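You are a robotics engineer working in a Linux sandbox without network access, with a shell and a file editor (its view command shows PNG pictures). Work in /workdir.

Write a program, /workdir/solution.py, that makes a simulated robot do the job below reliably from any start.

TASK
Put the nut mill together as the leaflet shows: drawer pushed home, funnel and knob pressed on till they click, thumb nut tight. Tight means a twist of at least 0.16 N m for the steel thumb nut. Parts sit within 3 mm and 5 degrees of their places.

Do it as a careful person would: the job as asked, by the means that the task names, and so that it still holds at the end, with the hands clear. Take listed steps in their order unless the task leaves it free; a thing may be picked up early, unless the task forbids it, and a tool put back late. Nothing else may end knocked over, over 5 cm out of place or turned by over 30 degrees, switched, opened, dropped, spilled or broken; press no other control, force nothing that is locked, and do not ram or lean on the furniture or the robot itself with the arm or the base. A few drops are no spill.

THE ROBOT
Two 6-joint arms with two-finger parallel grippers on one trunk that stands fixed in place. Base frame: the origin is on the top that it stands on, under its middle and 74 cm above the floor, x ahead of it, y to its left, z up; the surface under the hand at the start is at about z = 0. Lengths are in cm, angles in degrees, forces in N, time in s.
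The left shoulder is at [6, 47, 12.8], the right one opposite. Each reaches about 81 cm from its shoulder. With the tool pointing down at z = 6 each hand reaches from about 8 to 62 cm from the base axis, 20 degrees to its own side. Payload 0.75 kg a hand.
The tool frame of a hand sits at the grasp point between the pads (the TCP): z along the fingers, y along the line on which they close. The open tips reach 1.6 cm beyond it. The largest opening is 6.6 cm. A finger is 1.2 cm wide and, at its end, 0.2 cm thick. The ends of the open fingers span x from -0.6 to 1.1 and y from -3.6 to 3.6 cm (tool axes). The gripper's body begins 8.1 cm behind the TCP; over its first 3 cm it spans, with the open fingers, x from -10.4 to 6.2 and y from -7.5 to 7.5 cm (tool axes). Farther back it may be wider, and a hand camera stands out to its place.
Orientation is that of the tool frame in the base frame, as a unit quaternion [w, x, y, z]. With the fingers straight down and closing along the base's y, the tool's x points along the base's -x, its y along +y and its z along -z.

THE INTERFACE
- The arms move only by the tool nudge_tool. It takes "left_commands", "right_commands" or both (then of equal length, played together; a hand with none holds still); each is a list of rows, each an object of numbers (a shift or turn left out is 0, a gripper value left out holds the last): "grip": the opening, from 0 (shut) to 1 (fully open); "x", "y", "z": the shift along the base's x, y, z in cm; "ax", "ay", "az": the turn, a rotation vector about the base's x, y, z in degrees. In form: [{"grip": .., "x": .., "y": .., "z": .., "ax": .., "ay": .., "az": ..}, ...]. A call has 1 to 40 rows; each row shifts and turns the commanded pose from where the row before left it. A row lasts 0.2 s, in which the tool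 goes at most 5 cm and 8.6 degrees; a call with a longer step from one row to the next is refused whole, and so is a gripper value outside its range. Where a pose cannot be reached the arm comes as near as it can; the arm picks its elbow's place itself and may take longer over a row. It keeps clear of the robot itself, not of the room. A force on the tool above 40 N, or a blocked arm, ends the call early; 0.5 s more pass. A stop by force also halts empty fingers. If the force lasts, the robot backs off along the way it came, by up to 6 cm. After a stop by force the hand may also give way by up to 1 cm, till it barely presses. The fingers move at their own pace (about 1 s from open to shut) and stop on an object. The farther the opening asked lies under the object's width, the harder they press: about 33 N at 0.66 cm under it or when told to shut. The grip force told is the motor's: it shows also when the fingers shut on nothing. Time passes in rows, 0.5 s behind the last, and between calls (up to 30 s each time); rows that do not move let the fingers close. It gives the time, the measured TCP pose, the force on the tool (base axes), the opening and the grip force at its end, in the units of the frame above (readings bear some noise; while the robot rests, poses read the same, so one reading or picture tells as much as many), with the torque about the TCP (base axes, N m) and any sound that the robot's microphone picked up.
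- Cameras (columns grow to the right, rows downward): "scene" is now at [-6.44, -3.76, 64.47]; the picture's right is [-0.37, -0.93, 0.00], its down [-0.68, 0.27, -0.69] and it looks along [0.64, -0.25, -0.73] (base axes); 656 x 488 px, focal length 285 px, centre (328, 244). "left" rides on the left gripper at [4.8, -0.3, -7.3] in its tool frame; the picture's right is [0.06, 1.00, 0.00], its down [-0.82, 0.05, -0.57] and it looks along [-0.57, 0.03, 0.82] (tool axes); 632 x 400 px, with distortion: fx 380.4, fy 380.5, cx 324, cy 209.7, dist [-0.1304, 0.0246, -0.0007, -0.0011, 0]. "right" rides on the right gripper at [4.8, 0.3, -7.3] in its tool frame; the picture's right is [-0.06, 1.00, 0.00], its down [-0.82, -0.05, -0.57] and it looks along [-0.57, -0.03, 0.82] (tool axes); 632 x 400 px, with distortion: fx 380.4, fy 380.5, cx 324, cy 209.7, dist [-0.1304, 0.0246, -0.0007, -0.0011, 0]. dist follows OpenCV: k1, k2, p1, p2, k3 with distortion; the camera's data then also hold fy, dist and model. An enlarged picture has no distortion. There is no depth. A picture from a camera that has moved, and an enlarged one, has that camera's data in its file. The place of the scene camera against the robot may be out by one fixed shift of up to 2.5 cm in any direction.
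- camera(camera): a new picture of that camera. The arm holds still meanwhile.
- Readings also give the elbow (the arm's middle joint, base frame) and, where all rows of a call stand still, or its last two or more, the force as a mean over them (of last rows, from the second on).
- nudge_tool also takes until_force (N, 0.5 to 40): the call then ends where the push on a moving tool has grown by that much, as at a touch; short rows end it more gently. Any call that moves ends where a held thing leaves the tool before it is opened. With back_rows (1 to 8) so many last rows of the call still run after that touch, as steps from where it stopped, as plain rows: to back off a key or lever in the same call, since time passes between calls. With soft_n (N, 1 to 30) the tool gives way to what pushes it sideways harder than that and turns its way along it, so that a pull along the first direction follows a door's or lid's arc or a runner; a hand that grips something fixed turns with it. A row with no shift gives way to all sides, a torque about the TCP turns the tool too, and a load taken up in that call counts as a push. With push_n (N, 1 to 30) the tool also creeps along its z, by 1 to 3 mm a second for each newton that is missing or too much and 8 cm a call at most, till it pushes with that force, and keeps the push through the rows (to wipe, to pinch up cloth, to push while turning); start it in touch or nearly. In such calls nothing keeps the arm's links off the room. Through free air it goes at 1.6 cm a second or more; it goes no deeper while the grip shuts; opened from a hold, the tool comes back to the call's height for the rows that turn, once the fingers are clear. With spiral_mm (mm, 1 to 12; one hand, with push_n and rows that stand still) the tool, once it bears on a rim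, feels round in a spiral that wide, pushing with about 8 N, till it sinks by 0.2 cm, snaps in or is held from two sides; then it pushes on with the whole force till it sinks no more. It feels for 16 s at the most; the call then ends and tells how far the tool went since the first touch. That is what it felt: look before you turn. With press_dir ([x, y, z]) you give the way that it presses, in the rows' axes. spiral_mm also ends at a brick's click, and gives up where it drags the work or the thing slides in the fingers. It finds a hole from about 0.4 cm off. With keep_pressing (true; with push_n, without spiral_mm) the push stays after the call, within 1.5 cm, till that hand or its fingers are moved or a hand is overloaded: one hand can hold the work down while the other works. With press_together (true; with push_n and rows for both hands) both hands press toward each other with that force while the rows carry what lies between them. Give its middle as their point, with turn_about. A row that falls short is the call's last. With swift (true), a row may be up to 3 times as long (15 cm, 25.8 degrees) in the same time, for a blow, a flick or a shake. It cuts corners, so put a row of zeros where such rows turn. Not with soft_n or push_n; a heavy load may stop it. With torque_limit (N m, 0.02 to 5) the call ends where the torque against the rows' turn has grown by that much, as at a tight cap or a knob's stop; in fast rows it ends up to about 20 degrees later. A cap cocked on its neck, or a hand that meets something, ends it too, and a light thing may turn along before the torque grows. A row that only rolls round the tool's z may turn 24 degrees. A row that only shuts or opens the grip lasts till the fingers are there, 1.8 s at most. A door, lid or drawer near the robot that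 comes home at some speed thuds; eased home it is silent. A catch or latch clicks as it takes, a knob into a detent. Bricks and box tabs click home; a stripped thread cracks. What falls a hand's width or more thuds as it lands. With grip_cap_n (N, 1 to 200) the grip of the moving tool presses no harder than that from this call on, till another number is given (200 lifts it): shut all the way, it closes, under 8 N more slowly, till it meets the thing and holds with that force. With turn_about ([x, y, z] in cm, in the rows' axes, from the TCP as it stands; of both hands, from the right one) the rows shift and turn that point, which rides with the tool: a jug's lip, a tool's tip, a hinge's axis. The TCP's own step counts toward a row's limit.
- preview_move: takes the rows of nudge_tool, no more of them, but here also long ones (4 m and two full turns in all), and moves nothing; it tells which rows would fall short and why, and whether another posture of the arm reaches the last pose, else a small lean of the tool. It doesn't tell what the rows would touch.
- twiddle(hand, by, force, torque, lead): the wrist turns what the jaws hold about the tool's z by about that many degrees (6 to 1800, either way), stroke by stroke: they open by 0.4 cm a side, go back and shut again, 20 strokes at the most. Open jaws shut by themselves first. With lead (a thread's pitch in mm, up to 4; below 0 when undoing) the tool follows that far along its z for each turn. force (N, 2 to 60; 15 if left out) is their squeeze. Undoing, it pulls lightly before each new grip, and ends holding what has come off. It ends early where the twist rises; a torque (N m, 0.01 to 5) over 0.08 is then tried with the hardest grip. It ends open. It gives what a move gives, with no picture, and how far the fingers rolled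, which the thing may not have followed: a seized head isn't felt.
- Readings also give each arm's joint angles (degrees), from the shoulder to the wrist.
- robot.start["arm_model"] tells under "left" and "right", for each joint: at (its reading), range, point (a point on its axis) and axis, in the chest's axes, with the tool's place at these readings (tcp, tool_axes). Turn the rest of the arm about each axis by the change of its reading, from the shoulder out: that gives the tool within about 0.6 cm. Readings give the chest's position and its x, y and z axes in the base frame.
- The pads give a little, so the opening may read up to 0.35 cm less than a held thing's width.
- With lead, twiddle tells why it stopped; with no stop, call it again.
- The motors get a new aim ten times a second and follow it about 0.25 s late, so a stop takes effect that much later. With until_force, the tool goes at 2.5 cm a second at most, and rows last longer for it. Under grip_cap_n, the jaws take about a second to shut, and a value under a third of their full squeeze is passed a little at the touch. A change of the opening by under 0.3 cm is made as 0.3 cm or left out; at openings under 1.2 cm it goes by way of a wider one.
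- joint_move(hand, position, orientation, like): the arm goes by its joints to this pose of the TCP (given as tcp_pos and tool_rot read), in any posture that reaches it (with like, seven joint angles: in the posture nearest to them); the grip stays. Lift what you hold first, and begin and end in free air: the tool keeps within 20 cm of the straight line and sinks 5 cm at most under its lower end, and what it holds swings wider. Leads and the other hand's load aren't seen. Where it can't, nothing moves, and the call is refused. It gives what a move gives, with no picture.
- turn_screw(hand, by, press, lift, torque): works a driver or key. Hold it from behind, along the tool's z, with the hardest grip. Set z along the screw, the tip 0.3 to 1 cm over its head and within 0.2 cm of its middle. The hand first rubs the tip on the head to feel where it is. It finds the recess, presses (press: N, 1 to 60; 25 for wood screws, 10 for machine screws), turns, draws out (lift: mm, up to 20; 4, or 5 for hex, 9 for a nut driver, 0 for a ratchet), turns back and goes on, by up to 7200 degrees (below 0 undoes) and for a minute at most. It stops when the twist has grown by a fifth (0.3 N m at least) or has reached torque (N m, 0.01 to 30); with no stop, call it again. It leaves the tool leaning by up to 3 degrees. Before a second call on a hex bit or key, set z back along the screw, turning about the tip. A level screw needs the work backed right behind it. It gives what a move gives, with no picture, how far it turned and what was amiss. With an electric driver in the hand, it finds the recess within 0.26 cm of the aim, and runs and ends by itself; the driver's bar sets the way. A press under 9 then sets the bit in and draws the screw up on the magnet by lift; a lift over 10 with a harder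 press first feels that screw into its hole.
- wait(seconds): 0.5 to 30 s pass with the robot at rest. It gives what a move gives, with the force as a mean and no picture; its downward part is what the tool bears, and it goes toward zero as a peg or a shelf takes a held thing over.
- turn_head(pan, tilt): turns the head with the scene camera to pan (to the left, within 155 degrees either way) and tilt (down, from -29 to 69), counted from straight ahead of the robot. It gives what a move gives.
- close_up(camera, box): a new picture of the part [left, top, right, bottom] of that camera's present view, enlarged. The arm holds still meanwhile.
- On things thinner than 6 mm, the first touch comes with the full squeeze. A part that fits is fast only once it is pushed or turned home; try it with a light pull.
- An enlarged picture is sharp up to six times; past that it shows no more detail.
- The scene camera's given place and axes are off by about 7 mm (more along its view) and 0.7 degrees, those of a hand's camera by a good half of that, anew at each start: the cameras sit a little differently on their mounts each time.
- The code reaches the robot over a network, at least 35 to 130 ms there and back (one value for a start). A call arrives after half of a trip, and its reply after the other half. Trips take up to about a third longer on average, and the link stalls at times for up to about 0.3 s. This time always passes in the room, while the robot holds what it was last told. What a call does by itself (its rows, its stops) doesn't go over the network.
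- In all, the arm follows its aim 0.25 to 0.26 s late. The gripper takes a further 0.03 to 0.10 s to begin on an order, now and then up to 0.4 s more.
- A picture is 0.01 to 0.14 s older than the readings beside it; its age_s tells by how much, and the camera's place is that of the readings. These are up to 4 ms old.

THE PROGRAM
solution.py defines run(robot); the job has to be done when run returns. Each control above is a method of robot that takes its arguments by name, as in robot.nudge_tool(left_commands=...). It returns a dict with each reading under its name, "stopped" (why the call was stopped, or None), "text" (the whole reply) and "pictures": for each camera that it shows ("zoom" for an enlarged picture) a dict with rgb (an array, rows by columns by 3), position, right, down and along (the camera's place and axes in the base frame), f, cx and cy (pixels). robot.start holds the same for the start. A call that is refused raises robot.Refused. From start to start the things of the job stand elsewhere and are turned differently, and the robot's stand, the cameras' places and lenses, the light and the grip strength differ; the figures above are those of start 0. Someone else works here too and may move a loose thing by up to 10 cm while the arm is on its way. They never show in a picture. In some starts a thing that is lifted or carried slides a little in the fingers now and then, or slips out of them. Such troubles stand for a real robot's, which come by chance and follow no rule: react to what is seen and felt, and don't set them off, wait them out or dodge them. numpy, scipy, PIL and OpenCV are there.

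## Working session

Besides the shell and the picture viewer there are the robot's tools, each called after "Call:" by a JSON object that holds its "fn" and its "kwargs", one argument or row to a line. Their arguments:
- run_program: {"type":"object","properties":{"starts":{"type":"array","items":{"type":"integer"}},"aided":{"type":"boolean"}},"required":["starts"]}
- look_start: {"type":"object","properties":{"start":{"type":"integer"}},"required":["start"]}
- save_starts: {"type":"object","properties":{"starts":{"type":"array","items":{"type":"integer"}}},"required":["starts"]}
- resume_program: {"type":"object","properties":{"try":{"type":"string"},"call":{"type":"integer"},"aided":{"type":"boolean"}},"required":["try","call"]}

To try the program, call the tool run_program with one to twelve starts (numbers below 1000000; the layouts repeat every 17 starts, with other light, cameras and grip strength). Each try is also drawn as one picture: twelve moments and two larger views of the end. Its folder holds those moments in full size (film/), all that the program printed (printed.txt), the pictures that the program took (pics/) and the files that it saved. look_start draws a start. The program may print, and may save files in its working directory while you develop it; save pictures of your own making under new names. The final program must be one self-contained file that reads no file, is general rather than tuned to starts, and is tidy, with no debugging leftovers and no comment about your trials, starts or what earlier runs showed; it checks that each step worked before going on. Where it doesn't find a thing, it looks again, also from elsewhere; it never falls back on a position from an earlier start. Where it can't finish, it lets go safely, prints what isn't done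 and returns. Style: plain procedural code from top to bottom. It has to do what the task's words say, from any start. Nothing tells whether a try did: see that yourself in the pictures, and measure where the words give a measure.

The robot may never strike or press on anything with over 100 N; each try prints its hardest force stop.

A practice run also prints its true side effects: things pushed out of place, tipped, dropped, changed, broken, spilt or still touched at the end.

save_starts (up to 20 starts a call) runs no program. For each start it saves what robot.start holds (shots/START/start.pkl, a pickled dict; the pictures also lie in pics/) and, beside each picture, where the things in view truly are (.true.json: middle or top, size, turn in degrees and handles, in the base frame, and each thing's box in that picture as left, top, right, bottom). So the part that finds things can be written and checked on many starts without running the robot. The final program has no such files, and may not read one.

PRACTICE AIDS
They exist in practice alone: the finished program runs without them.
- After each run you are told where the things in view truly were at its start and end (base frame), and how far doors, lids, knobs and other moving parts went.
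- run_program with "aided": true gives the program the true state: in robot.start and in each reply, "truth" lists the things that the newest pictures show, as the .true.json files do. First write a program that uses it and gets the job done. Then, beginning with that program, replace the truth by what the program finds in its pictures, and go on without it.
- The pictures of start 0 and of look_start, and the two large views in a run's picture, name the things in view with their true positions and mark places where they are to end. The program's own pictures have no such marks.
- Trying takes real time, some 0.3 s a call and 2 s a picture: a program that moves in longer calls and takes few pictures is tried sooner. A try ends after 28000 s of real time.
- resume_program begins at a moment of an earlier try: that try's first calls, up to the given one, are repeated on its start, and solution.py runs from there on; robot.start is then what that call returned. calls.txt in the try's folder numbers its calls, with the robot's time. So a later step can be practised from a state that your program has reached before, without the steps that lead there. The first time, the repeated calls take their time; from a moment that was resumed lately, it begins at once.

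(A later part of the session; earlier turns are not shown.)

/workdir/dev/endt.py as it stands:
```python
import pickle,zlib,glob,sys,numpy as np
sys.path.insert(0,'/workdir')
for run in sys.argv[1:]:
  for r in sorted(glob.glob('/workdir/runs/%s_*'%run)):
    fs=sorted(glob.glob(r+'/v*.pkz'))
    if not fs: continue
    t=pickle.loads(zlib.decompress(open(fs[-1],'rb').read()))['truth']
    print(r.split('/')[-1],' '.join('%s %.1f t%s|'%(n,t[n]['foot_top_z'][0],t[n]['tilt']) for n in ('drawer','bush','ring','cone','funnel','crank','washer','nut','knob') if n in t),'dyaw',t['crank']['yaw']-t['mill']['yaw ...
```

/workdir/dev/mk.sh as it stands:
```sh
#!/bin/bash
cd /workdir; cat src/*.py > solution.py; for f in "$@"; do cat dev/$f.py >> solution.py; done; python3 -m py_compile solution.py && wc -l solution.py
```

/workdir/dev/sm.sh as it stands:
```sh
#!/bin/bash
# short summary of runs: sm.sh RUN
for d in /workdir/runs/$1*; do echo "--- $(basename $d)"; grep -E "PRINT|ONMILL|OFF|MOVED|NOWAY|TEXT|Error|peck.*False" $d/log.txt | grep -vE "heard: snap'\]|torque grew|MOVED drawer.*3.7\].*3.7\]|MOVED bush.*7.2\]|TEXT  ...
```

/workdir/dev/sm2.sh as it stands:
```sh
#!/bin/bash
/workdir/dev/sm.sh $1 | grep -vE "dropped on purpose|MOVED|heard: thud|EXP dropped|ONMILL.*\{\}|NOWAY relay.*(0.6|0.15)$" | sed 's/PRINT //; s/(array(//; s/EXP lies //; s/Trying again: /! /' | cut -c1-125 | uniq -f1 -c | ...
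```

Call:
{"fn": "run_program", "kwargs": {
  "starts": [119,120,121,122,123,124,125,126],
  "aided": true
}}

```text
start 119: the program ran to its end; ended at 1154 s after 718 calls; force stops 0; side effects: none; picture: runs/062_start119/film.png
truly, at the start (base frame, cm): red mill body middle [33.6, -17.5, 9.2], turned -94.0 degrees; wooden mill drawer middle [28.9, 3.1, 2.3], turned -100.0 degrees; toothed ring middle [47.5, 10.5, 1.5], turned -2.0 degrees; brass bush middle [32.3, 13.6, 0.5], turned -131.0 degrees; grinding cone middle [37.2, 14.9, 4.3], turned -84.0 degrees; iron crank middle [25.3, -36.6, 1.1], turned -56.0 degrees; black washer middle [43.5, -4.6, 0.4], turned -29.0 degrees; cream feed funnel middle [40.2, -34.2, 3.2], turned 100.0 degrees; wooden crank knob middle [39.2, -48.7, 1.6], turned 163.0 degrees; steel thumb nut middle [19.1, -26.2, 0.8], turned -89.0 degrees; leaflet middle [61.5, -15.9, 13.3], turned -89.0 degrees; green hopper lid middle [29.5, 23.0, 1.6], turned 90.0 degrees; hopper middle [44.5, 33.0, 3.9], turned 90.0 degrees; green portion slide middle [29.5, 35.3, 1.6], turned 0.0 degrees
truly, at the end (base frame, cm): red mill body middle [33.6, -17.5, 9.2], turned -94.0 degrees; wooden mill drawer middle [35.6, -17.6, 3.7], turned -94.0 degrees; toothed ring middle [37.5, -17.8, 9.0], turned -94.0 degrees; grinding cone middle [37.5, -17.8, 12.0], turned 175.0 degrees; iron crank middle [37.2, -21.9, 15.8], turned -95.0 degrees; black washer middle [37.5, -17.9, 16.8], turned 24.0 degrees; cream feed funnel middle [37.5, -17.8, 10.7], turned 96.0 degrees; wooden crank knob middle [36.8, -26.4, 16.9], turned -171.0 degrees; steel thumb nut middle [37.5, -17.8, 18.0], turned -113.0 degrees; long sleeve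 middle [46.0, 46.5, 5.6], turned 90.0 degrees; steel spout middle [38.7, 42.7, 2.0], turned 90.0 degrees; filler base middle [27.5, 55.5, 8.7], turned -90.0 degrees; green portion slide middle [29.5, 35.3, 1.6], turned 0.0 degrees; hopper middle [44.5, 33.0, 3.9], turned 90.0 degrees; long sleeve middle [46.0, 64.5, 5.6], turned 90.0 degrees; peg board middle [46.0, 55.5, 1.5], turned -90.0 degrees

start 120: the program ran to its end; ended at 1180 s after 715 calls; force stops 0; side effects: none; picture: runs/062_start120/film.png
truly, at the start (base frame, cm): red mill body middle [32.1, -17.0, 9.2], turned -90.0 degrees; wooden mill drawer middle [18.5, 2.3, 2.3], turned -122.0 degrees; toothed ring middle [49.3, 12.0, 1.5], turned 171.0 degrees; brass bush middle [39.4, 0.1, 0.5], turned 114.0 degrees; grinding cone middle [14.8, -10.9, 4.3], turned 179.0 degrees; iron crank middle [46.9, -15.4, 1.1], turned 89.0 degrees; black washer middle [4.2, -32.4, 0.4], turned 139.0 degrees; cream feed funnel middle [36.5, -33.2, 3.2], turned 90.0 degrees; wooden crank knob middle [33.3, -48.3, 1.6], turned -88.0 degrees; steel thumb nut middle [11.8, -16.8, 0.8], turned 129.0 degrees; long sleeve middle [46.0, 46.5, 5.6], turned 90.0 degrees; steel spout middle [38.7, 42.7, 2.0], turned 90.0 degrees; hopper middle [44.5, 33.0, 3.9], turned 90.0 degrees; peg board middle [46.0, 55.5, 1.5], turned -90.0 degrees; green portion slide middle [29.5, 35.3, 1.6], turned 0.0 degrees; long sleeve middle [46.0, 64.5, 5.6], turned 90.0 degrees
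truly, at the end (base frame, cm): red mill body middle [32.1, -17.0, 9.2], turned -90.0 degrees; wooden mill drawer middle [34.1, -17.0, 3.7], turned -90.0 degrees; toothed ring middle [36.0, -17.0, 9.0], turned 90.0 degrees; brass bush middle [36.1, -17.0, 7.2], turned -12.0 degrees; grinding cone middle [36.0, -17.0, 12.0], turned 91.0 degrees; iron crank middle [36.1, -21.1, 15.8], turned -89.0 degrees; black washer middle [36.0, -17.1, 16.8], turned 92.0 degrees; cream feed funnel middle [36.0, -17.0, 10.7], turned 89.0 degrees; wooden crank knob middle [36.1, -25.6, 16.9], turned -59.0 degrees; steel thumb nut middle [36.0, -17.0, 18.0], turned 111.0 degrees; long sleeve middle [46.0, 46.5, 5.6], turned 90.0 degrees; steel spout middle [38.7, 42.7, 2.0], turned 90.0 degrees; filler base middle [27.5, 55.5, 8.7], turned -90.0 degrees; green portion slide middle [29.5, 35.3, 1.6], turned 0.0 degrees; hopper middle [44.5, 33.0, 3.9], turned 90.0 degrees; peg board middle [46.0, 55.5, 1.5], turned -90.0 degrees

start 121: the program ran to its end; ended at 1166 s after 747 calls; force stops 0; side effects: none; picture: runs/062_start121/film.png
truly, at the start (base frame, cm): red mill body middle [32.1, -16.2, 9.2], turned -93.0 degrees; wooden mill drawer middle [15.1, 4.4, 2.3], turned 177.0 degrees; toothed ring middle [38.3, 11.2, 1.5], turned 21.0 degrees; brass bush middle [46.4, -11.1, 0.5], turned 135.0 degrees; grinding cone middle [46.0, 16.8, 4.3], turned 15.0 degrees; iron crank middle [21.3, -34.1, 1.1], turned 97.0 degrees; black washer middle [35.8, -0.2, 0.4], turned -89.0 degrees; cream feed funnel middle [42.8, -37.7, 3.2], turned -164.0 degrees; wooden crank knob middle [11.5, -15.2, 1.6], turned 119.0 degrees; steel thumb nut middle [33.7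, -49.4, 0.8], turned -30.0 degrees; green hopper lid middle [29.5, 23.0, 1.6], turned 90.0 degrees; leaflet middle [61.4, -20.8, 13.3], turned -90.0 degrees; hopper middle [44.5, 33.0, 3.9], turned 90.0 degrees; green portion slide middle [29.5, 35.3, 1.6], turned 0.0 degrees
truly, at the end (base frame, cm): red mill body middle [32.1, -16.2, 9.2], turned -93.0 degrees; wooden mill drawer middle [34.1, -16.3, 3.7], turned -93.0 degrees; toothed ring middle [36.0, -16.4, 9.0], turned -93.0 degrees; brass bush middle [36.0, -16.3, 7.2], turned 167.0 degrees; grinding cone middle [36.0, -16.4, 12.0], turned -93.0 degrees; iron crank middle [35.9, -20.5, 15.8], turned -93.0 degrees; black washer middle [36.1, -16.4, 16.8], turned -96.0 degrees; cream feed funnel middle [36.0, -16.4, 10.7], turned -153.0 degrees; wooden crank knob middle [35.6, -25.0, 16.9], turned 28.0 degrees; steel thumb nut middle [36.0, -16.4, 18.0], turned 31.0 degrees; long sleeve middle [46.0, 46.5, 5.6], turned 90.0 degrees; steel spout middle [38.7, 42.7, 2.0], turned 90.0 degrees; green portion slide middle [29.5, 35.3, 1.6], turned 0.0 degrees; hopper middle [44.5, 33.0, 3.9], turned 90.0 degrees; filler base middle [27.5, 55.5, 8.7], turned -90.0 degrees; green hopper lid middle [29.5, 23.0, 1.6], turned 90.0 degrees

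start 122: the program ran to its end; ended at 1241 s after 771 calls; force stops 0; side effects: none; picture: runs/062_start122/film.png
truly, at the start (base frame, cm): red mill body middle [31.7, -15.1, 9.2], turned -78.0 degrees; wooden mill drawer middle [21.6, 5.3, 2.3], turned 49.0 degrees; toothed ring middle [36.8, 1.3, 1.5], turned -167.0 degrees; brass bush middle [40.7, 8.7, 0.5], turned -11.0 degrees; grinding cone middle [35.5, 11.0, 4.3], turned 12.0 degrees; iron crank middle [22.4, -32.4, 1.1], turned 95.0 degrees; black washer middle [14.4, -35.4, 0.4], turned -5.0 degrees; cream feed funnel middle [37.5, -37.5, 3.2], turned -7.0 degrees; wooden crank knob middle [24.2, -41.9, 1.6], turned 138.0 degrees; steel thumb nut middle [12.5, -22.4, 0.8], turned -167.0 degrees; long sleeve middle [46.0, 46.5, 5.6], turned 90.0 degrees; steel spout middle [38.7, 42.7, 2.0], turned 90.0 degrees; hopper middle [44.5, 33.0, 3.9], turned 90.0 degrees; peg board middle [46.0, 55.5, 1.5], turned -90.0 degrees; long sleeve middle [46.0, 64.5, 5.6], turned 90.0 degrees; green portion slide middle [29.5, 35.3, 1.6], turned 0.0 degrees
truly, at the end (base frame, cm): red mill body middle [31.7, -15.1, 9.2], turned -78.0 degrees; wooden mill drawer middle [33.7, -14.7, 3.7], turned -78.0 degrees; toothed ring middle [35.5, -14.2, 9.0], turned 102.0 degrees; grinding cone middle [35.6, -14.2, 12.0], turned 102.0 degrees; iron crank middle [36.4, -18.3, 15.8], turned -78.0 degrees; black washer middle [35.6, -14.3, 16.8], turned 26.0 degrees; cream feed funnel middle [35.6, -14.2, 10.7], turned 3.0 degrees; wooden crank knob middle [37.4, -22.7, 16.9], turned 159.0 degrees; steel thumb nut middle [35.6, -14.2, 18.0], turned 167.0 degrees; long sleeve middle [46.0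, 46.5, 5.6], turned 90.0 degrees; steel spout middle [38.7, 42.7, 2.0], turned 90.0 degrees; filler base middle [27.5, 55.5, 8.7], turned -90.0 degrees; green portion slide middle [29.5, 35.3, 1.6], turned 0.0 degrees; hopper middle [44.5, 33.0, 3.9], turned 90.0 degrees; peg board middle [46.0, 55.5, 1.5], turned -90.0 degrees; leaflet middle [61.9, 55.5, 13.3], turned -90.0 degrees

start 123: the program ran to its end; ended at 1225 s after 757 calls; force stops 0; side effects: none; picture: runs/062_start123/film.png
truly, at the start (base frame, cm): red mill body middle [33.5, -16.0, 9.2], turned -88.0 degrees; wooden mill drawer middle [29.6, -0.5, 2.3], turned -90.0 degrees; toothed ring middle [44.5, -0.1, 1.5], turned 130.0 degrees; brass bush middle [33.0, 8.3, 0.5], turned -160.0 degrees; grinding cone middle [43.5, 13.2, 4.3], turned -122.0 degrees; iron crank middle [37.4, -48.8, 1.1], turned 1.0 degrees; black washer middle [46.2, -29.2, 0.4], turned 152.0 degrees; cream feed funnel middle [34.6, -37.3, 3.2], turned 106.0 degrees; wooden crank knob middle [13.3, -32.3, 1.6], turned -89.0 degrees; steel thumb nut middle [18.2, -27.5, 0.8], turned 20.0 degrees; green hopper lid middle [29.5, 23.0, 1.6], turned 90.0 degrees; hopper middle [44.5, 33.0, 3.9], turned 90.0 degrees; leaflet middle [61.2, -19.4, 13.3], turned -90.0 degrees; green portion slide middle [29.5, 35.3, 1.6], turned 0.0 degrees
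truly, at the end (base frame, cm): red mill body middle [33.5, -16.0, 9.2], turned -88.0 degrees; wooden mill drawer middle [35.4, -15.8, 3.7], turned -88.0 degrees; toothed ring middle [37.3, -15.8, 9.0], turned 91.0 degrees; brass bush middle [37.4, -15.9, 7.2], turned 138.0 degrees; grinding cone middle [37.4, -15.8, 12.0], turned -179.0 degrees; iron crank middle [37.5, -20.0, 15.8], turned -89.0 degrees; black washer middle [37.4, -15.9, 16.8], turned 173.0 degrees; cream feed funnel middle [37.4, -15.8, 10.7], turned 123.0 degrees; wooden crank knob middle [37.6, -24.5, 16.9], turned 161.0 degrees; steel thumb nut middle [37.4, -15.8, 18.0], turned -15.0 degrees; long sleeve middle [46.0, 46.5, 5.6], turned 90.0 degrees; steel spout middle [38.7, 42.7, 2.0], turned 90.0 degrees; filler base middle [27.5, 55.5, 8.7], turned -90.0 degrees; green portion slide middle [29.5, 35.3, 1.6], turned 0.0 degrees; hopper middle [44.5, 33.0, 3.9], turned 90.0 degrees; long sleeve middle [46.0, 64.5, 5.6], turned 90.0 degrees

start 124: the program ran to its end; ended at 1394 s after 827 calls; force stops 0; side effects: none; picture: runs/062_start124/film.png
truly, at the start (base frame, cm): red mill body middle [30.8, -16.1, 9.2], turned -88.0 degrees; wooden mill drawer middle [35.7, 0.6, 2.3], turned -94.0 degrees; toothed ring middle [22.4, 12.1, 1.5], turned 11.0 degrees; brass bush middle [46.0, -0.1, 0.5], turned -173.0 degrees; grinding cone middle [35.4, 11.2, 4.3], turned 16.0 degrees; iron crank middle [34.4, -51.3, 1.1], turned 162.0 degrees; black washer middle [9.6, -25.9, 0.4], turned 43.0 degrees; cream feed funnel middle [38.9, -39.8, 3.2], turned 99.0 degrees; wooden crank knob middle [25.6, -35.6, 1.6], turned -14.0 degrees; steel thumb nut middle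 [24.9, -28.0, 0.8], turned 144.0 degrees; long sleeve middle [46.0, 46.5, 5.6], turned 90.0 degrees; steel spout middle [38.7, 42.7, 2.0], turned 90.0 degrees; hopper middle [44.5, 33.0, 3.9], turned 90.0 degrees; peg board middle [46.0, 55.5, 1.5], turned -90.0 degrees; green portion slide middle [29.5, 35.3, 1.6], turned 0.0 degrees; long sleeve middle [46.0, 64.5, 5.6], turned 90.0 degrees
truly, at the end (base frame, cm): red mill body middle [30.8, -16.1, 9.2], turned -88.0 degrees; wooden mill drawer middle [32.8, -16.1, 3.7], turned -88.0 degrees; toothed ring middle [34.7, -16.0, 9.0], turned -88.0 degrees; grinding cone middle [34.8, -16.0, 12.0], turned -177.0 degrees; iron crank middle [35.0, -20.1, 15.8], turned -87.0 degrees; black washer middle [34.8, -16.0, 16.8], turned 21.0 degrees; cream feed funnel middle [34.7, -16.0, 10.7], turned 120.0 degrees; wooden crank knob middle [35.2, -24.6, 16.9], turned 17.0 degrees; steel thumb nut middle [34.7, -16.0, 18.0], turned 104.0 degrees; long sleeve middle [46.0, 46.5, 5.6], turned 90.0 degrees; steel spout middle [38.7, 42.7, 2.0], turned 90.0 degrees; filler base middle [27.5, 55.5, 8.7], turned -90.0 degrees; green portion slide middle [29.5, 35.3, 1.6], turned 0.0 degrees; hopper middle [44.5, 33.0, 3.9], turned 90.0 degrees; long sleeve middle [46.0, 64.5, 5.6], turned 90.0 degrees; peg board middle [46.0, 55.5, 1.5], turned -90.0 degrees

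start 125: the program ran to its end; ended at 1174 s after 702 calls; force stops 0; side effects: none; picture: runs/062_start125/film.png
truly, at the start (base frame, cm): red mill body middle [26.6, -17.6, 9.2], turned -94.0 degrees; wooden mill drawer middle [20.2, -0.1, 2.3], turned 87.0 degrees; toothed ring middle [37.7, -0.6, 1.5], turned -41.0 degrees; brass bush middle [43.2, -16.5, 0.5], turned -1.0 degrees; grinding cone middle [30.2, 10.0, 4.3], turned 104.0 degrees; iron crank middle [20.8, -39.1, 1.1], turned 161.0 degrees; black washer middle [12.5, -31.0, 0.4], turned -46.0 degrees; cream feed funnel middle [36.0, -38.5, 3.2], turned 71.0 degrees; wooden crank knob middle [6.7, -21.9, 1.6], turned 51.0 degrees; steel thumb nut middle [23.8, -32.1, 0.8], turned -74.0 degrees; long sleeve middle [41.0, 46.5, 5.6], turned 90.0 degrees; steel spout middle [33.7, 42.7, 2.0], turned 90.0 degrees; hopper middle [39.5, 33.0, 3.9], turned 90.0 degrees; peg board middle [41.0, 55.5, 1.5], turned -90.0 degrees; leaflet middle [56.9, 55.5, 13.3], turned -90.0 degrees; long sleeve middle [41.0, 64.5, 5.6], turned 90.0 degrees
truly, at the end (base frame, cm): red mill body middle [26.6, -17.6, 9.2], turned -94.0 degrees; wooden mill drawer middle [28.6, -17.7, 3.7], turned -94.0 degrees; toothed ring middle [30.5, -17.9, 9.0], turned -94.0 degrees; brass bush middle [30.5, -17.9, 7.2], turned -16.0 degrees; grinding cone middle [30.6, -17.9, 12.0], turned 86.0 degrees; iron crank middle [30.3, -22.0, 15.8], turned -94.0 degrees; black washer middle [30.6, -18.0, 16.8], turned -75.0 degrees; cream feed funnel middle [30.5, -17.9, 10.7], turned 86.0 degrees; wooden crank knob middle [30.0, -26.5, 16.9], turned 13.0 degrees; steel thumb nut middle [30.5, -17.9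, 18.0], turned -33.0 degrees; long sleeve middle [41.0, 46.5, 5.6], turned 90.0 degrees; steel spout middle [33.7, 42.7, 2.0], turned 90.0 degrees; hopper middle [39.5, 33.0, 3.9], turned 90.0 degrees; green portion slide middle [24.5, 35.3, 1.6], turned 0.0 degrees; filler base middle [22.5, 55.5, 8.7], turned -90.0 degrees; peg board middle [41.0, 55.5, 1.5], turned -90.0 degrees

start 126: the program ran to its end; ended at 1142 s after 702 calls; force stops 1, the hardest at 45 N; side effects: none; picture: runs/062_start126/film.png
truly, at the start (base frame, cm): red mill body middle [28.8, -19.7, 9.2], turned -97.0 degrees; wooden mill drawer middle [16.5, 6.7, 2.3], turned -116.0 degrees; toothed ring middle [38.2, -5.1, 1.5], turned -91.0 degrees; brass bush middle [40.7, 1.4, 0.5], turned -5.0 degrees; grinding cone middle [42.6, 10.0, 4.3], turned 33.0 degrees; iron crank middle [30.5, -50.0, 1.1], turned -105.0 degrees; black washer middle [27.1, -35.0, 0.4], turned 88.0 degrees; cream feed funnel middle [42.7, -41.1, 3.2], turned -82.0 degrees; wooden crank knob middle [12.0, -31.4, 1.6], turned 161.0 degrees; steel thumb nut middle [16.0, -7.6, 0.8], turned -100.0 degrees; long sleeve middle [46.0, 46.5, 5.6], turned 90.0 degrees; steel spout middle [38.7, 42.7, 2.0], turned 90.0 degrees; hopper middle [44.5, 33.0, 3.9], turned 90.0 degrees; peg board middle [46.0, 55.5, 1.5], turned -90.0 degrees; green portion slide middle [29.5, 35.3, 1.6], turned 0.0 degrees; long sleeve middle [46.0, 64.5, 5.6], turned 90.0 degrees
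truly, at the end (base frame, cm): red mill body middle [28.8, -19.7, 9.2], turned -97.0 degrees; wooden mill drawer middle [30.7, -20.0, 3.7], turned -97.0 degrees; toothed ring middle [32.6, -20.1, 9.0], turned -97.0 degrees; brass bush middle [32.7, -20.1, 7.2], turned 8.0 degrees; grinding cone middle [32.7, -20.2, 12.0], turned -7.0 degrees; iron crank middle [32.2, -24.3, 15.8], turned -97.0 degrees; black washer middle [32.7, -20.2, 16.8], turned 132.0 degrees; cream feed funnel middle [32.7, -20.2, 10.7], turned -24.0 degrees; wooden crank knob middle [31.6, -28.8, 16.9], turned 106.0 degrees; steel thumb nut middle [32.7, -20.2, 18.0], turned -126.0 degrees; long sleeve middle [46.0, 46.5, 5.6], turned 90.0 degrees; steel spout middle [38.7, 42.7, 2.0], turned 90.0 degrees; filler base middle [27.5, 55.5, 8.7], turned -90.0 degrees; green portion slide middle [29.5, 35.3, 1.6], turned 0.0 degrees; hopper middle [44.5, 33.0, 3.9], turned 90.0 degrees; peg board middle [46.0, 55.5, 1.5], turned -90.0 degrees
```

```bash
cd /workdir; cp final_a.py solution.py; r=$(ls runs | tail -1 | cut -c1-3); for f in runs/${r}_*/log.txt; do echo "== $f"; awk '/=====/{p=$3} (p=="cone"||p=="knob") && /INJECT|peck|PRINT|MOVED|TEXT| grip |SEAT|Error/{print}' $f | cut -c1-120 | grep -v "SEAT knob -\?0\.[01]" | head -24; done
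```

```text
== runs/062_start119/log.txt
[291] grip cone w 2.07 0.71 421 0.00 0.00 -0.03 -0.44 -0.25 -0.28 o 33
[293] grip cone w 2.07 0.75 415 -0.00 0.00 0.00 0.09 -0.00 -0.28 o 34
[315] grip cone w 2.1 0.75 400 0.00 0.00 -0.13 -0.04 -0.70 -1.85 o 36
[317] grip cone w 2.1 0.77 413 0.01 0.00 0.01 0.05 0.24 0.33 o 37
[318] INJECT cone -12
[326] peck cone False 10.99
[334] peck cone False 11.07
[338] grip cone w 2.1 0.81 435 -0.04 -0.02 0.09 0.03 12.08 -0.76 o 39
[368] peck cone True -0.08
[372] SEAT cone -0.0 sup 0.87 -0.01 -0.02 -0.00 0.34 0.08 -97.73 true ('0.02 -0.13 0.00 171.00', 0) o 42
[623] grip knob w 2.49 0.78 212 0.03 0.01 -0.01 -1.25 -0.49 -0.01 o 73
[625] grip knob w 2.49 0.83 211 0.01 0.00 -0.01 -0.40 0.10 -0.00 o 74
[626] INJECT knob -12
[637] peck knob False 1.32
[645] peck knob False 1.32
[649] grip knob w 2.49 0.75 211 -0.01 0.00 0.01 -0.21 12.05 -0.03 o 76
[661] peck knob False 1.16
[671] peck knob False 1.16
[683] peck knob True 0.03
[699] nudge_tool TEXT None ['heard: snap']
[718] PRINT The nut mill is assembled.
== runs/062_start120/log.txt
[325] grip cone w 2.08 0.79 421 -0.04 0.01 -0.02 0.30 -0.56 -0.88 o 39
[327] grip cone w 2.08 0.76 425 -0.00 0.00 0.00 -0.01 0.02 0.34 o 40
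[328] INJECT cone -18
[330] nudge_tool TEXT None ['right hand out of reach, approached as far as the arm can: row 2 (row 2: joint 5 at its end
[340] peck cone False 11.04
[354] peck cone False 11.09
[356] nudge_tool TEXT None ['right hand out of reach, approached as far as the arm can: row 1 (row 1: joint 5 at its end
[358] grip cone w 2.0 0.83 437 -0.03 -0.01 0.04 -1.50 15.39 6.45 o 42
[385] peck cone True -0.02
[389] SEAT cone -0.06 sup 0.91 -0.00 -0.01 -0.06 0.12 -0.09 2.09 true ('-0.10 0.00 0.00 94.00', 0) o 45
[652] grip knob w 2.52 0.75 219 0.06 0.02 -0.20 0.04 -0.82 -0.00 o 79
[654] grip knob w 2.52 0.84 223 0.01 0.00 -0.01 -0.13 -0.01 -0.00 o 80
[655] INJECT knob 18
[665] peck knob False 1.44
[675] peck knob False 1.49
[679] grip knob w 2.52 0.82 217 -0.01 -0.00 0.01 0.08 -17.39 -0.01 o 82
[694] peck knob True 0.08
[711] nudge_tool TEXT None ['heard: snap']
[715] PRINT The nut mill is assembled.
== runs/062_start121/log.txt
[288] grip cone w 2.15 0.8 428 -0.02 0.00 -0.01 -0.09 -0.39 -0.64 o 32
[290] grip cone w 2.15 0.78 429 -0.01 0.00 0.01 -0.06 0.10 -1.27 o 33
[317] grip cone w 2.01 0.75 423 0.00 0.00 -0.15 0.16 -0.68 -8.79 o 35
[319] grip cone w 2.01 0.81 416 0.00 0.01 0.01 0.00 0.17 0.34 o 36
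[320] INJECT cone 18
[331] peck cone False 11.01
[350] peck cone False 7.26
[354] grip cone w 2.01 0.8 355 -0.05 0.00 0.03 -0.37 -28.10 1.64 o 38
[373] peck cone False 7.88
[387] peck cone False 10.85
[398] peck cone False 10.95
[429] peck cone True 0.15
[433] SEAT cone -0.02 sup 0.86 -0.01 -0.03 -0.02 0.23 0.03 -90.72 true ('0.01 0.00 0.00 -91.00', 0) o 41
[679] grip knob w 2.48 0.9 206 -0.01 0.01 -0.03 -0.30 -0.55 -0.00 o 72
[681] grip knob w 2.48 0.91 207 0.01 -0.00 -0.01 0.03 0.05 0.00 o 73
[682] INJECT knob -18
[692] peck knob False 1.31
[700] peck knob False 1.33
[704] grip knob w 2.48 0.82 202 -0.00 0.00 -0.01 -0.13 18.13 -0.02 o 75
[715] peck knob True 0.01
[728] nudge_tool TEXT None ['heard: snap']
[747] PRINT The nut mill is assembled.
== runs/062_start122/log.txt
[311] grip cone w 2.05 0.82 424 -0.02 -0.00 -0.05 -0.05 -0.77 -0.60 o 38
[313] grip cone w 2.04 0.74 412 0.03 -0.01 -0.07 -0.05 -0.22 -2.33 o 39
[341] grip cone w 2.08 0.68 429 -0.00 0.01 -0.12 0.26 -0.62 1.03 o 41
[343] grip cone w 2.08 0.76 425 0.01 -0.00 -0.01 0.00 0.14 -0.11 o 42
[344] INJECT cone -18
[353] peck cone False 11.13
[367] peck cone False 11.22
[369] nudge_tool TEXT None ['right hand out of reach, approached as far as the arm can: row 1 (row 1: joint 5 at its end
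[371] grip cone w 2.0 0.69 425 0.03 -0.01 -0.01 1.51 13.85 -8.45 o 44
[389] peck cone False 10.84
[417] peck cone True 0.06
[421] SEAT cone 0.0 sup 0.93 0.01 0.03 0.00 -0.12 0.04 89.65 true ('0.10 0.07 0.00 88.00', 0) o 47
[694] grip knob w 2.55 0.87 217 -0.01 0.00 -0.00 -0.07 -0.71 -0.00 o 81
[696] grip knob w 2.55 0.9 216 0.01 -0.00 -0.02 0.03 0.08 0.00 o 82
[697] INJECT knob -12
[710] peck knob False 1.46
[718] peck knob False 1.30
[722] grip knob w 2.55 0.78 219 -0.00 -0.00 0.01 0.20 11.72 0.02 o 84
[738] peck knob True 0.07
[742] SEAT knob 0.36 sup 1.0 -0.03 -0.43 0.19 1.04 0.43 97.61 true ('0.07 -0.22 -0.11 -124.00', 4) o 88
[753] nudge_tool TEXT None ['heard: snap']
[771] PRINT The nut mill is assembled.
== runs/062_start123/log.txt
[307] grip cone w 1.99 0.79 422 -0.10 0.03 -0.06 -0.55 -0.11 -8.42 o 38
[309] grip cone w 1.99 0.74 405 0.01 -0.00 0.38 0.13 -0.09 0.74 o 39
[343] grip cone w 1.99 0.74 416 0.03 0.01 -0.14 0.12 -0.44 -6.86 o 41
[345] grip cone w 1.99 0.77 419 0.00 0.00 -0.00 0.02 0.09 0.31 o 42
[346] INJECT cone 12
[353] peck cone False 11.00
[368] peck cone False 10.93
[372] grip cone w 1.99 0.78 382 -0.01 -0.01 -0.01 -0.08 -11.59 0.51 o 44
[403] peck cone True 0.06
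[407] SEAT cone -0.03 sup 0.94 -0.01 -0.03 -0.03 0.16 -0.11 2.12 true ('-0.10 -0.03 0.00 -178.00', 0) o 47
[672] grip knob w 2.54 0.9 162 0.04 -0.00 -0.25 0.18 -0.20 0.01 o 84
[674] grip knob w 2.54 0.9 159 0.01 -0.00 -0.01 0.26 1.04 0.02 o 85
[694] grip knob w 2.5 0.88 205 -0.01 -0.00 -0.00 -0.03 -0.47 -0.00 o 87
[696] grip knob w 2.5 0.83 203 0.01 0.00 0.13 0.09 -0.01 -0.00 o 88
[697] INJECT knob -18
[708] peck knob False 1.34
[713] peck knob False 1.39
[717] grip knob w 2.5 0.69 197 -0.04 -0.00 0.14 0.08 17.68 0.01 o 90
[730] peck knob True 0.01
[753] nudge_tool TEXT None ['heard: snap']
[757] PRINT The nut mill is assembled.
== runs/062_start124/log.txt
[326] grip cone w 2.01 0.79 416 -0.00 0.01 -0.04 -0.18 -0.17 -6.57 o 40
[328] grip cone w 2.01 0.73 417 0.02 -0.00 -0.04 -0.02 -0.05 2.41 o 41
[357] grip cone w 2.08 0.77 397 -0.01 -0.01 -0.06 0.09 -0.23 -0.04 o 43
[359] grip cone w 2.08 0.76 403 0.02 0.01 -0.05 0.07 -0.13 0.07 o 44
[360] INJECT cone 18
[371] peck cone False 10.92
[387] peck cone False 6.84
[391] grip cone w 1.98 0.77 286 -0.18 0.02 0.05 -0.83 -38.15 5.22 o 46
[416] peck cone True 0.03
[420] SEAT cone -0.02 sup 0.86 -0.01 -0.02 -0.02 0.19 0.35 -179.76 true ('0.00 -0.04 0.00 179.00', 0) o 49
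[712] grip knob w 2.48 0.94 201 -0.03 -0.00 -0.00 -0.01 -0.49 0.00 o 89
[714] grip knob w 2.48 0.83 202 0.01 0.00 -0.01 -0.04 -0.04 -0.00 o 90
[715] INJECT knob -18
[725] peck knob False 1.31
[734] peck knob False 1.38
[738] grip knob w 2.48 0.95 198 -0.00 -0.00 -0.00 -0.05 18.07 -0.01 o 92
[740] grip knob w 2.48 0.93 204 -0.00 0.00 0.00 -0.09 -0.02 -0.00 o 94
[742] grip knob w 2.48 0.94 201 -0.00 -0.00 0.01 0.23 -0.03 0.00 o 95
[748] PRINT Trying again: the crank does not show under the knob.
[754] SEAT knob None sup 0.0 -15.00 -22.03 -16.50 -5.17 -1.48 148.00 true ('-16.02 -22.05 -15.41 133.00', 0) o 99
[773] grip knob w 2.54 0.97 206 -0.03 -0.01 -0.01 0.12 -0.45 -0.00 o 103
[775] grip knob w 2.54 0.92 211 0.01 -0.00 -0.01 0.12 -0.03 0.00 o 104
[787] peck knob True 0.07
[807] nudge_tool TEXT None ['heard: snap']
== runs/062_start125/log.txt
[236] grip cone w 2.06 0.77 417 -0.03 -0.00 -0.04 -0.33 -0.80 -0.36 o 29
[238] grip cone w 2.06 0.76 423 0.01 -0.00 -0.03 -0.02 -0.19 0.02 o 30
[262] grip cone w 2.09 0.75 432 0.00 0.01 -0.13 0.04 -0.66 1.36 o 32
[264] grip cone w 2.09 0.74 426 -0.00 -0.00 -0.00 0.01 -0.08 0.09 o 33
[265] INJECT cone -12
[277] peck cone False 11.05
[290] peck cone False 10.94
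[294] grip cone w 1.99 0.79 453 0.03 0.00 -0.02 1.48 9.23 -8.62 o 35
[320] peck cone True 0.05
[324] SEAT cone 0.01 sup 0.89 -0.00 -0.01 0.01 0.10 -0.10 1.06 true ('0.01 -0.03 0.00 92.00', 0) o 38
[602] grip knob w 2.5 0.96 212 0.03 0.02 -0.11 0.25 -0.53 -0.00 o 72
[604] grip knob w 2.5 0.84 213 0.01 -0.00 -0.01 0.21 -0.00 0.00 o 73
[605] INJECT knob -18
[614] peck knob False 1.44
[623] peck knob False 1.39
[627] grip knob w 2.5 0.9 213 0.01 0.00 -0.02 -0.71 17.79 -0.12 o 75
[629] grip knob w 2.5 0.87 210 -0.00 0.00 -0.00 -0.04 -0.01 -0.00 o 77
[631] grip knob w 2.5 0.94 210 -0.02 -0.00 0.03 0.27 0.05 0.00 o 78
[639] PRINT Trying again: the crank does not show under the knob.
[646] SEAT knob None sup 0.0 -24.07 -16.56 -17.13 -3.27 -3.07 93.58 true ('-25.14 -16.59 -15.41 142.00', 0) o 82
[663] grip knob w 2.54 0.91 208 -0.04 0.01 -0.04 0.30 -0.55 0.00 o 86
[665] grip knob w 2.54 0.88 210 0.01 -0.00 -0.01 0.29 -0.00 0.00 o 87
[683] peck knob True 0.07
[697] nudge_tool TEXT None ['heard: snap']
== runs/062_start126/log.txt
[254] grip cone w 2.14 0.75 415 -0.05 0.01 -0.08 0.17 -0.33 -1.51 o 29
[256] grip cone w 2.14 0.76 416 -0.01 0.00 0.04 -0.04 0.06 0.46 o 30
[282] grip cone w 2.14 0.72 426 -0.02 0.00 -0.13 -0.06 -0.71 -0.10 o 32
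[284] grip cone w 2.14 0.77 435 0.02 0.00 -0.02 0.02 0.22 1.54 o 33
[285] INJECT cone 12
[297] peck cone False 10.95
[303] peck cone False 10.99
[307] grip cone w 2.14 0.77 401 -0.01 0.00 -0.01 -0.02 -11.94 -0.37 o 35
[331] peck cone True 0.02
[335] SEAT cone -0.06 sup 0.95 -0.00 -0.01 -0.06 0.14 -0.09 2.02 true ('-0.07 -0.03 0.00 3.00', 0) o 38
[614] grip knob w 2.53 0.95 155 0.11 0.01 -0.27 0.13 0.04 0.01 o 75
[616] grip knob w 2.53 0.82 153 -0.03 0.00 0.05 0.02 1.00 0.00 o 76
[637] grip knob w 2.5 0.93 202 -0.06 0.01 0.09 0.06 -0.44 -0.00 o 78
[639] grip knob w 2.5 0.92 203 0.01 -0.00 -0.01 0.02 0.06 0.00 o 79
[640] INJECT knob 18
[649] peck knob False 1.39
[662] peck knob False 1.31
[666] grip knob w 2.5 0.88 198 -0.01 0.00 0.01 -0.02 -17.83 0.00 o 81
[680] peck knob True -0.02
[698] nudge_tool TEXT None ['heard: snap']
[702] PRINT The nut mill is assembled.
```

```bash
cd /workdir; grep -n "TEXT stopped\|TEXT.*force" runs/062_*/log.txt | cut -c1-260; grep -n "TEXT stopped" -B14 -A6 runs/062_start126/log.txt | cut -c1-140 | head -60; for s in 124 125; do grep "crank right\|found\|crank scene" runs/062_start$s/log.txt | cut -c1-120; done; bash dev/sm2.sh 062 | grep -v "out of reach" | head -40; python3 dev/endt.py 062
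```

```text
runs/062_start119/log.txt:378:[584] nudge_tool TEXT stopped in row 23 (right hand): the torque grew by the amount asked; the commanded pose is now the measured one ['stopped in row 23 (right hand): the torque grew by the amount asked; the commanded pose is now
runs/062_start120/log.txt:398:[622] nudge_tool TEXT stopped in row 20 (right hand): the torque grew by the amount asked; the commanded pose is now the measured one ['stopped in row 20 (right hand): the torque grew by the amount asked; the commanded pose is now
runs/062_start121/log.txt:447:[642] nudge_tool TEXT stopped in row 21 (right hand): the torque grew by the amount asked; the commanded pose is now the measured one ['stopped in row 21 (right hand): the torque grew by the amount asked; the commanded pose is now
runs/062_start122/log.txt:425:[665] nudge_tool TEXT stopped in row 21 (right hand): the torque grew by the amount asked; the commanded pose is now the measured one ['stopped in row 21 (right hand): the torque grew by the amount asked; the commanded pose is now
runs/062_start123/log.txt:14:[80] nudge_tool TEXT stopped in row 6 (right hand): the held thing left the tool; the commanded pose is now the measured one ['stopped in row 6 (right hand): the held thing left the tool; the commanded pose is now the measured one'
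runs/062_start123/log.txt:410:[636] nudge_tool TEXT stopped in row 23 (right hand): the torque grew by the amount asked; the commanded pose is now the measured one ['stopped in row 23 (right hand): the torque grew by the amount asked; the commanded pose is now
runs/062_start124/log.txt:119:[240] nudge_tool TEXT stopped in row 6 (right hand): the held thing left the tool; the commanded pose is now the measured one ['stopped in row 6 (right hand): the held thing left the tool; the commanded pose is now the measured on
runs/062_start124/log.txt:263:[431] nudge_tool TEXT stopped in row 6 (right hand): the held thing left the tool; the commanded pose is now the measured one ['stopped in row 6 (right hand): the held thing left the tool; the commanded pose is now the measured on
runs/062_start124/log.txt:433:[677] nudge_tool TEXT stopped in row 21 (right hand): the torque grew by the amount asked; the commanded pose is now the measured one ['stopped in row 21 (right hand): the torque grew by the amount asked; the commanded pose is now
runs/062_start125/log.txt:390:[561] nudge_tool TEXT stopped in row 21 (right hand): the torque grew by the amount asked; the commanded pose is now the measured one ['stopped in row 21 (right hand): the torque grew by the amount asked; the commanded pose is now
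runs/062_start126/log.txt:224:[345] nudge_tool TEXT stopped in row 3 (right hand): the force on the tool passed its limit at 45 N (the readings are from after the stop); the commanded pose is now the measured one ['stopped in row 3 (right hand): the force on t
runs/062_start126/log.txt:404:[584] nudge_tool TEXT stopped in row 23 (right hand): the torque grew by the amount asked; the commanded pose is now the measured one ['stopped in row 23 (right hand): the torque grew by the amount asked; the commanded pose is now
210-[329]   g -0.02 0.03 -0.09 z 13.79 F 1 2 2 w 2.14
211-[330]   g -0.04 -0.01 -0.13 z 13.06 F 2 2 2 w 2.14
212-[331]   g -0.01 -0.01 0.07 z 12.71 F 2 2 12 w 2.14
213-[331]  advance True 15 -0.12 -0.03 0.02 F 1.90 2.50 12.00 part z 7.72
214-[331] peck cone True 0.02
215-[335] mill scene True 0.91 616 -0.00 -0.00 -0.01 o 37
216-[335] SEAT cone -0.06 sup 0.95 -0.00 -0.01 -0.06 0.14 -0.09 2.02 true ('-0.07 -0.03 0.00 3.00', 0) o 38
217-[335] ===== funnel t 572.1 484
218-[335] take right funnel cost 0.0 [ 32.  -3. 135. -48.  41.  11.]
219-[338] fit_near funnel 0.85 711 -0.14 0.05 0.01 0.00 o 39
220-[339] MOVED funnel [42.7, -41.1, 3.2] [41.9, -35.8, 3.2] tilt 0
221-[341] MOVED funnel [41.9, -35.8, 3.2] [42.4, -35.8, 3.2] tilt 1
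222-[344]  settle False 4 0.12 0.13 0.28
223-[345] MOVED funnel [42.4, -35.8, 3.3] [45.7, -35.6, 3.6] tilt 2
224:[345] nudge_tool TEXT stopped in row 3 (right hand): the force on the tool passed its limit at 45 N (the readings are from after the sto
225-[345] PRINT Trying again: the right arm was stopped: stopped in row 3 (right hand): the force on the tool passed its limit at 45 N (the 
226-[346] MOVED funnel [45.7, -35.6, 3.6] [46.2, -35.5, 3.2] tilt 0
227-[350] mill scene True 0.92 616 0.00 0.00 -0.00 o 40
228-[351] mill scene True 0.92 616 0.00 -0.00 -0.00 o 41
229-[351] SEAT funnel None sup 0.19 12.30 -19.62 -7.47 0.00 0.00 6.81 true ('15.30 -13.56 -7.47 -75.00', 0) o 42
230-[360] spot scene 358 cpu 3 ['funnel 0.85@360(46,-36)'] missing [] o 43
--
390-[545]  advance True 5 -0.04 -0.10 -0.17 F 1.70 2.50 3.50 
391-[547]  settle True 0 0.00 0.04 -0.14
392-[550]  roll True 150 0.04 -0.03 0.09 19.14 F -0.60 -0.90 0.90 2.85
393-[553]  settle True 1 0.05 -0.04 0.02
394-[556]  roll True 150 0.05 -0.01 0.10 19.49 F -3.80 -2.80 4.60 2.85
395-[559]  settle True 1 0.02 -0.02 -0.03
396-[561]  roll True 150 0.06 -0.05 0.06 19.37 F 2.20 2.20 3.60 2.85
397-[564]  settle True 1 0.05 -0.02 -0.05
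398-[566]  roll True 150 0.06 -0.02 0.07 19.23 F 0.10 0.50 -0.30 2.85
399-[569]  settle True 1 0.01 0.06 -0.00
400-[571]  roll True 149 0.08 -0.04 -0.04 19.22 F 0.80 0.30 -0.40 2.85
401-[573]  settle True 0 -0.08 -0.03 0.14
402-[575]  roll True 150 0.06 -0.03 -0.03 19.30 F -0.70 -0.10 0.30 2.85
403-[582]  settle True 5 0.05 -0.01 -0.06
404:[584] nudge_tool TEXT stopped in row 23 (right hand): the torque grew by the amount asked; the commanded pose is now the measured one ['
405-[584]  roll False 54 -0.19 -0.02 0.02 18.93 F 0.30 2.10 -0.70 2.85
406-[586]  settle True 0 0.02 0.07 -0.09
407-[588]  roll True -30 0.22 -0.03 0.08 18.91 F 5.00 4.40 4.70 2.85
408-[589]  roll True -28 0.24 -0.03 0.07 18.91 F 4.90 5.00 4.60 2.85
409-[590]  roll True -27 0.27 -0.03 0.08 18.91 F 1.60 0.70 0.20 2.85
410-[591]  roll True -26 0.3 -0.03 0.07 18.90 F 4.50 5.10 4.10 2.85
[500] relay crank right 18.00 7.06 -90 margin 0.6
[715] found True
[715] crank right 0.9 321 -0.00 0.02 -0.00 -0.87 4.44 -1.94 o 91
[739] found False
[739] crank right 0.85 8 -0.00 0.02 -0.00 -0.87 4.44 -1.94 o 93
[754] found True
[754] crank scene 0.92 283 0.00 0.03 -0.00 -1.07 4.38 -3.58 o 98
[776] found True
[776] crank right 0.86 200 -0.00 0.03 0.01 -1.13 4.36 -3.09 o 105
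[791] found True
[791] crank scene 0.97 247 0.00 0.03 0.01 -1.30 4.43 -4.19 o 107
[810] found True
[810] crank scene 0.97 247 0.00 0.03 0.00 -1.46 4.40 -4.71 o 110
[827] found True
[827] crank scene 0.95 246 -0.00 0.04 0.00 -1.77 4.42 1.04 o 114
[605] found True
[605] crank right 0.86 253 -0.02 0.01 0.07 -0.86 4.82 0.09 o 74
[628] found False
[628] crank right 0.72 13 -0.02 0.01 0.07 -0.86 4.82 0.09 o 76
[646] found True
[646] crank scene 0.93 295 -0.02 -0.02 0.06 -1.04 4.63 -2.04 o 81
[666] found True
[666] crank right 0.85 211 -0.01 -0.03 0.06 -1.12 4.58 -1.84 o 88
[687] found True
[687] crank scene 0.95 252 -0.02 -0.02 0.06 -1.22 4.56 -1.02 o 90
[701] found True
[701] crank scene 0.96 251 -0.02 -0.01 0.06 -1.34 4.66 0.16 o 93
[702] found True
[702] crank scene 0.95 256 -0.02 -0.01 0.06 -1.48 4.67 0.18 o 96
--- 062_start119
[326] peck cone False 10.99
[334] peck cone False 11.07
      2 [637] peck knob False 1.32
      2 [661] peck knob False 1.16
[718] The nut mill is assembled.
[718] SEAT knob -0.04 sup 0.92 0.02 -0.07 -0.18 0.15 1.16 119.07 true ('0.07 -0.09 -0.21 -77.00', 4) o 87
--- 062_start120
[340] peck cone False 11.04
[354] peck cone False 11.09
[665] peck knob False 1.44
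[675] peck knob False 1.49
[715] The nut mill is assembled.
[715] SEAT knob 0.05 sup 0.98 0.03 0.17 -0.10 -0.05 0.19 121.14 true ('0.02 0.10 -0.21 31.00', 4) o 92
--- 062_start121
[331] peck cone False 11.01
[350] peck cone False 7.26
[373] peck cone False 7.88
[387] peck cone False 10.85
[398] peck cone False 10.95
[692] peck knob False 1.31
[700] peck knob False 1.33
[747] The nut mill is assembled.
[747] SEAT knob -0.01 sup 0.92 0.03 0.05 -0.13 -0.96 0.06 -0.05 true ('0.02 0.06 -0.21 121.00', 4) o 86
--- 062_start122
[92] ! the drawer is not where it was.
[353] peck cone False 11.13
[367] peck cone False 11.22
[389] peck cone False 10.84
[710] peck knob False 1.46
[718] peck knob False 1.30
[771] The nut mill is assembled.
[771] SEAT knob 0.06 sup 0.92 0.07 0.03 -0.11 0.98 0.75 99.70 true ('0.04 0.10 -0.21 -123.00', 4) o 95
--- 062_start123
[80] !  in row 6 (right hand): the held thing left the tool.
[353] peck cone False 11.00
[368] peck cone False 10.93
[508] ! the washer is not in the hand.
[708] peck knob False 1.34
[713] peck knob False 1.39
062_start119 drawer 1.4 t0| bush 6.7 t0| ring 7.5 t0| cone 7.7 t1| funnel 7.5 t0| crank 14.3 t4| washer 16.3 t3| nut 17.2 t0| knob 15.2 t4| dyaw -1.0
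062_start120 drawer 1.4 t0| bush 6.7 t0| ring 7.5 t0| cone 7.7 t1| funnel 7.5 t0| crank 14.3 t4| washer 16.3 t3| nut 17.2 t0| knob 15.2 t4| dyaw 1.0
062_start121 drawer 1.4 t0| bush 6.7 t1| ring 7.5 t0| cone 7.7 t1| funnel 7.5 t0| crank 14.3 t4| washer 16.3 t3| nut 17.2 t0| knob 15.2 t4| dyaw 0.0
062_start122 drawer 1.4 t0| bush 6.7 t1| ring 7.5 t0| cone 7.7 t1| funnel 7.5 t0| crank 14.3 t4| washer 16.3 t3| nut 17.2 t0| knob 15.2 t4| dyaw 0.0
062_start123 drawer 1.4 t0| bush 6.7 t1| ring 7.5 t0| cone 7.7 t1| funnel 7.5 t0| crank 14.3 t4| washer 16.3 t3| nut 17.2 t0| knob 15.2 t4| dyaw -1.0
062_start124 drawer 1.4 t0| bush 6.7 t0| ring 7.5 t0| cone 7.7 t1| funnel 7.5 t0| crank 14.3 t4| washer 16.3 t3| nut 17.2 t0| knob 15.2 t4| dyaw 1.0
062_start125 drawer 1.4 t0| bush 6.7 t1| ring 7.5 t0| cone 7.7 t1| funnel 7.5 t0| crank 14.3 t4| washer 16.3 t3| nut 17.2 t0| knob 15.2 t4| dyaw 0.0
062_start126 drawer 1.4 t0| bush 6.7 t1| ring 7.5 t0| cone 7.7 t1| funnel 7.5 t0| crank 14.3 t4| washer 16.3 t3| nut 17.2 t0| knob 15.2 t4| dyaw 0.0
```

```bash
cd /workdir; dev/mk.sh; cp solution.py final_b.py; md5sum solution.py; diff final_a.py final_b.py; awk 'length>120' solution.py | wc -l
```

```text
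2395 solution.py
3d7d5500479c2c8342c5d22c83748b8d  solution.py
482c482
< ENTERED = {'bush': 10.5, 'ring': 0.6, 'cone': 8.0, 'funnel': 0.9, 'crank': 0.6, 'washer': 1.3, 'nut': 1.05, 'knob': 0.6}
---
> ENTERED = {'bush': 10.5, 'ring': 0.6, 'cone': 1.0, 'funnel': 0.9, 'crank': 0.6, 'washer': 1.3, 'nut': 1.05, 'knob': 0.3}
1804c1804,1805
<     return slid if slid.score > (1.0 if slid.support > fit.support + 0.1 else 1.12) * fit.score else fit
---
>     clearer = slid.score > (1.0 if slid.support > fit.support + 0.1 else 1.12) * fit.score
>     return slid if clearer and slid.merit > fit.merit else fit
1977c1978
<     """Measure the crank anew, as it turns freely and hangs a little."""
---
>     """Measure the crank anew, as it turns freely and hangs a little; False if too little of it shows."""
1981c1982,1983
<     if fit.support > 0.5:
---
>     found = fit.support > 0.5 and fit.count > 60
>     if found:
1983c1985
<     return fit
---
>     return found
1999,2000c2001,2005
<         found = refit_crank(job, view, seat, [0.4, 0.4, 0.06, 0.5, 0.5, 3]).support > 0.5
<     elif name == 'drawer':
---
>         if not refit_crank(job, view, seat, [0.4, 0.4, 0.06, 0.5, 0.5, 3]):
>             put_down(arm)
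>             raise Trouble('the crank does not show under the knob')
>         return nearest_seat(job, name, seat)
>     if name == 'drawer':
2028c2033
<         if height_over(arm, line) < ENTERED[name]:
---
>         if height_over(arm, line) < ENTERED[name] or arm.job.clicks:
0
```

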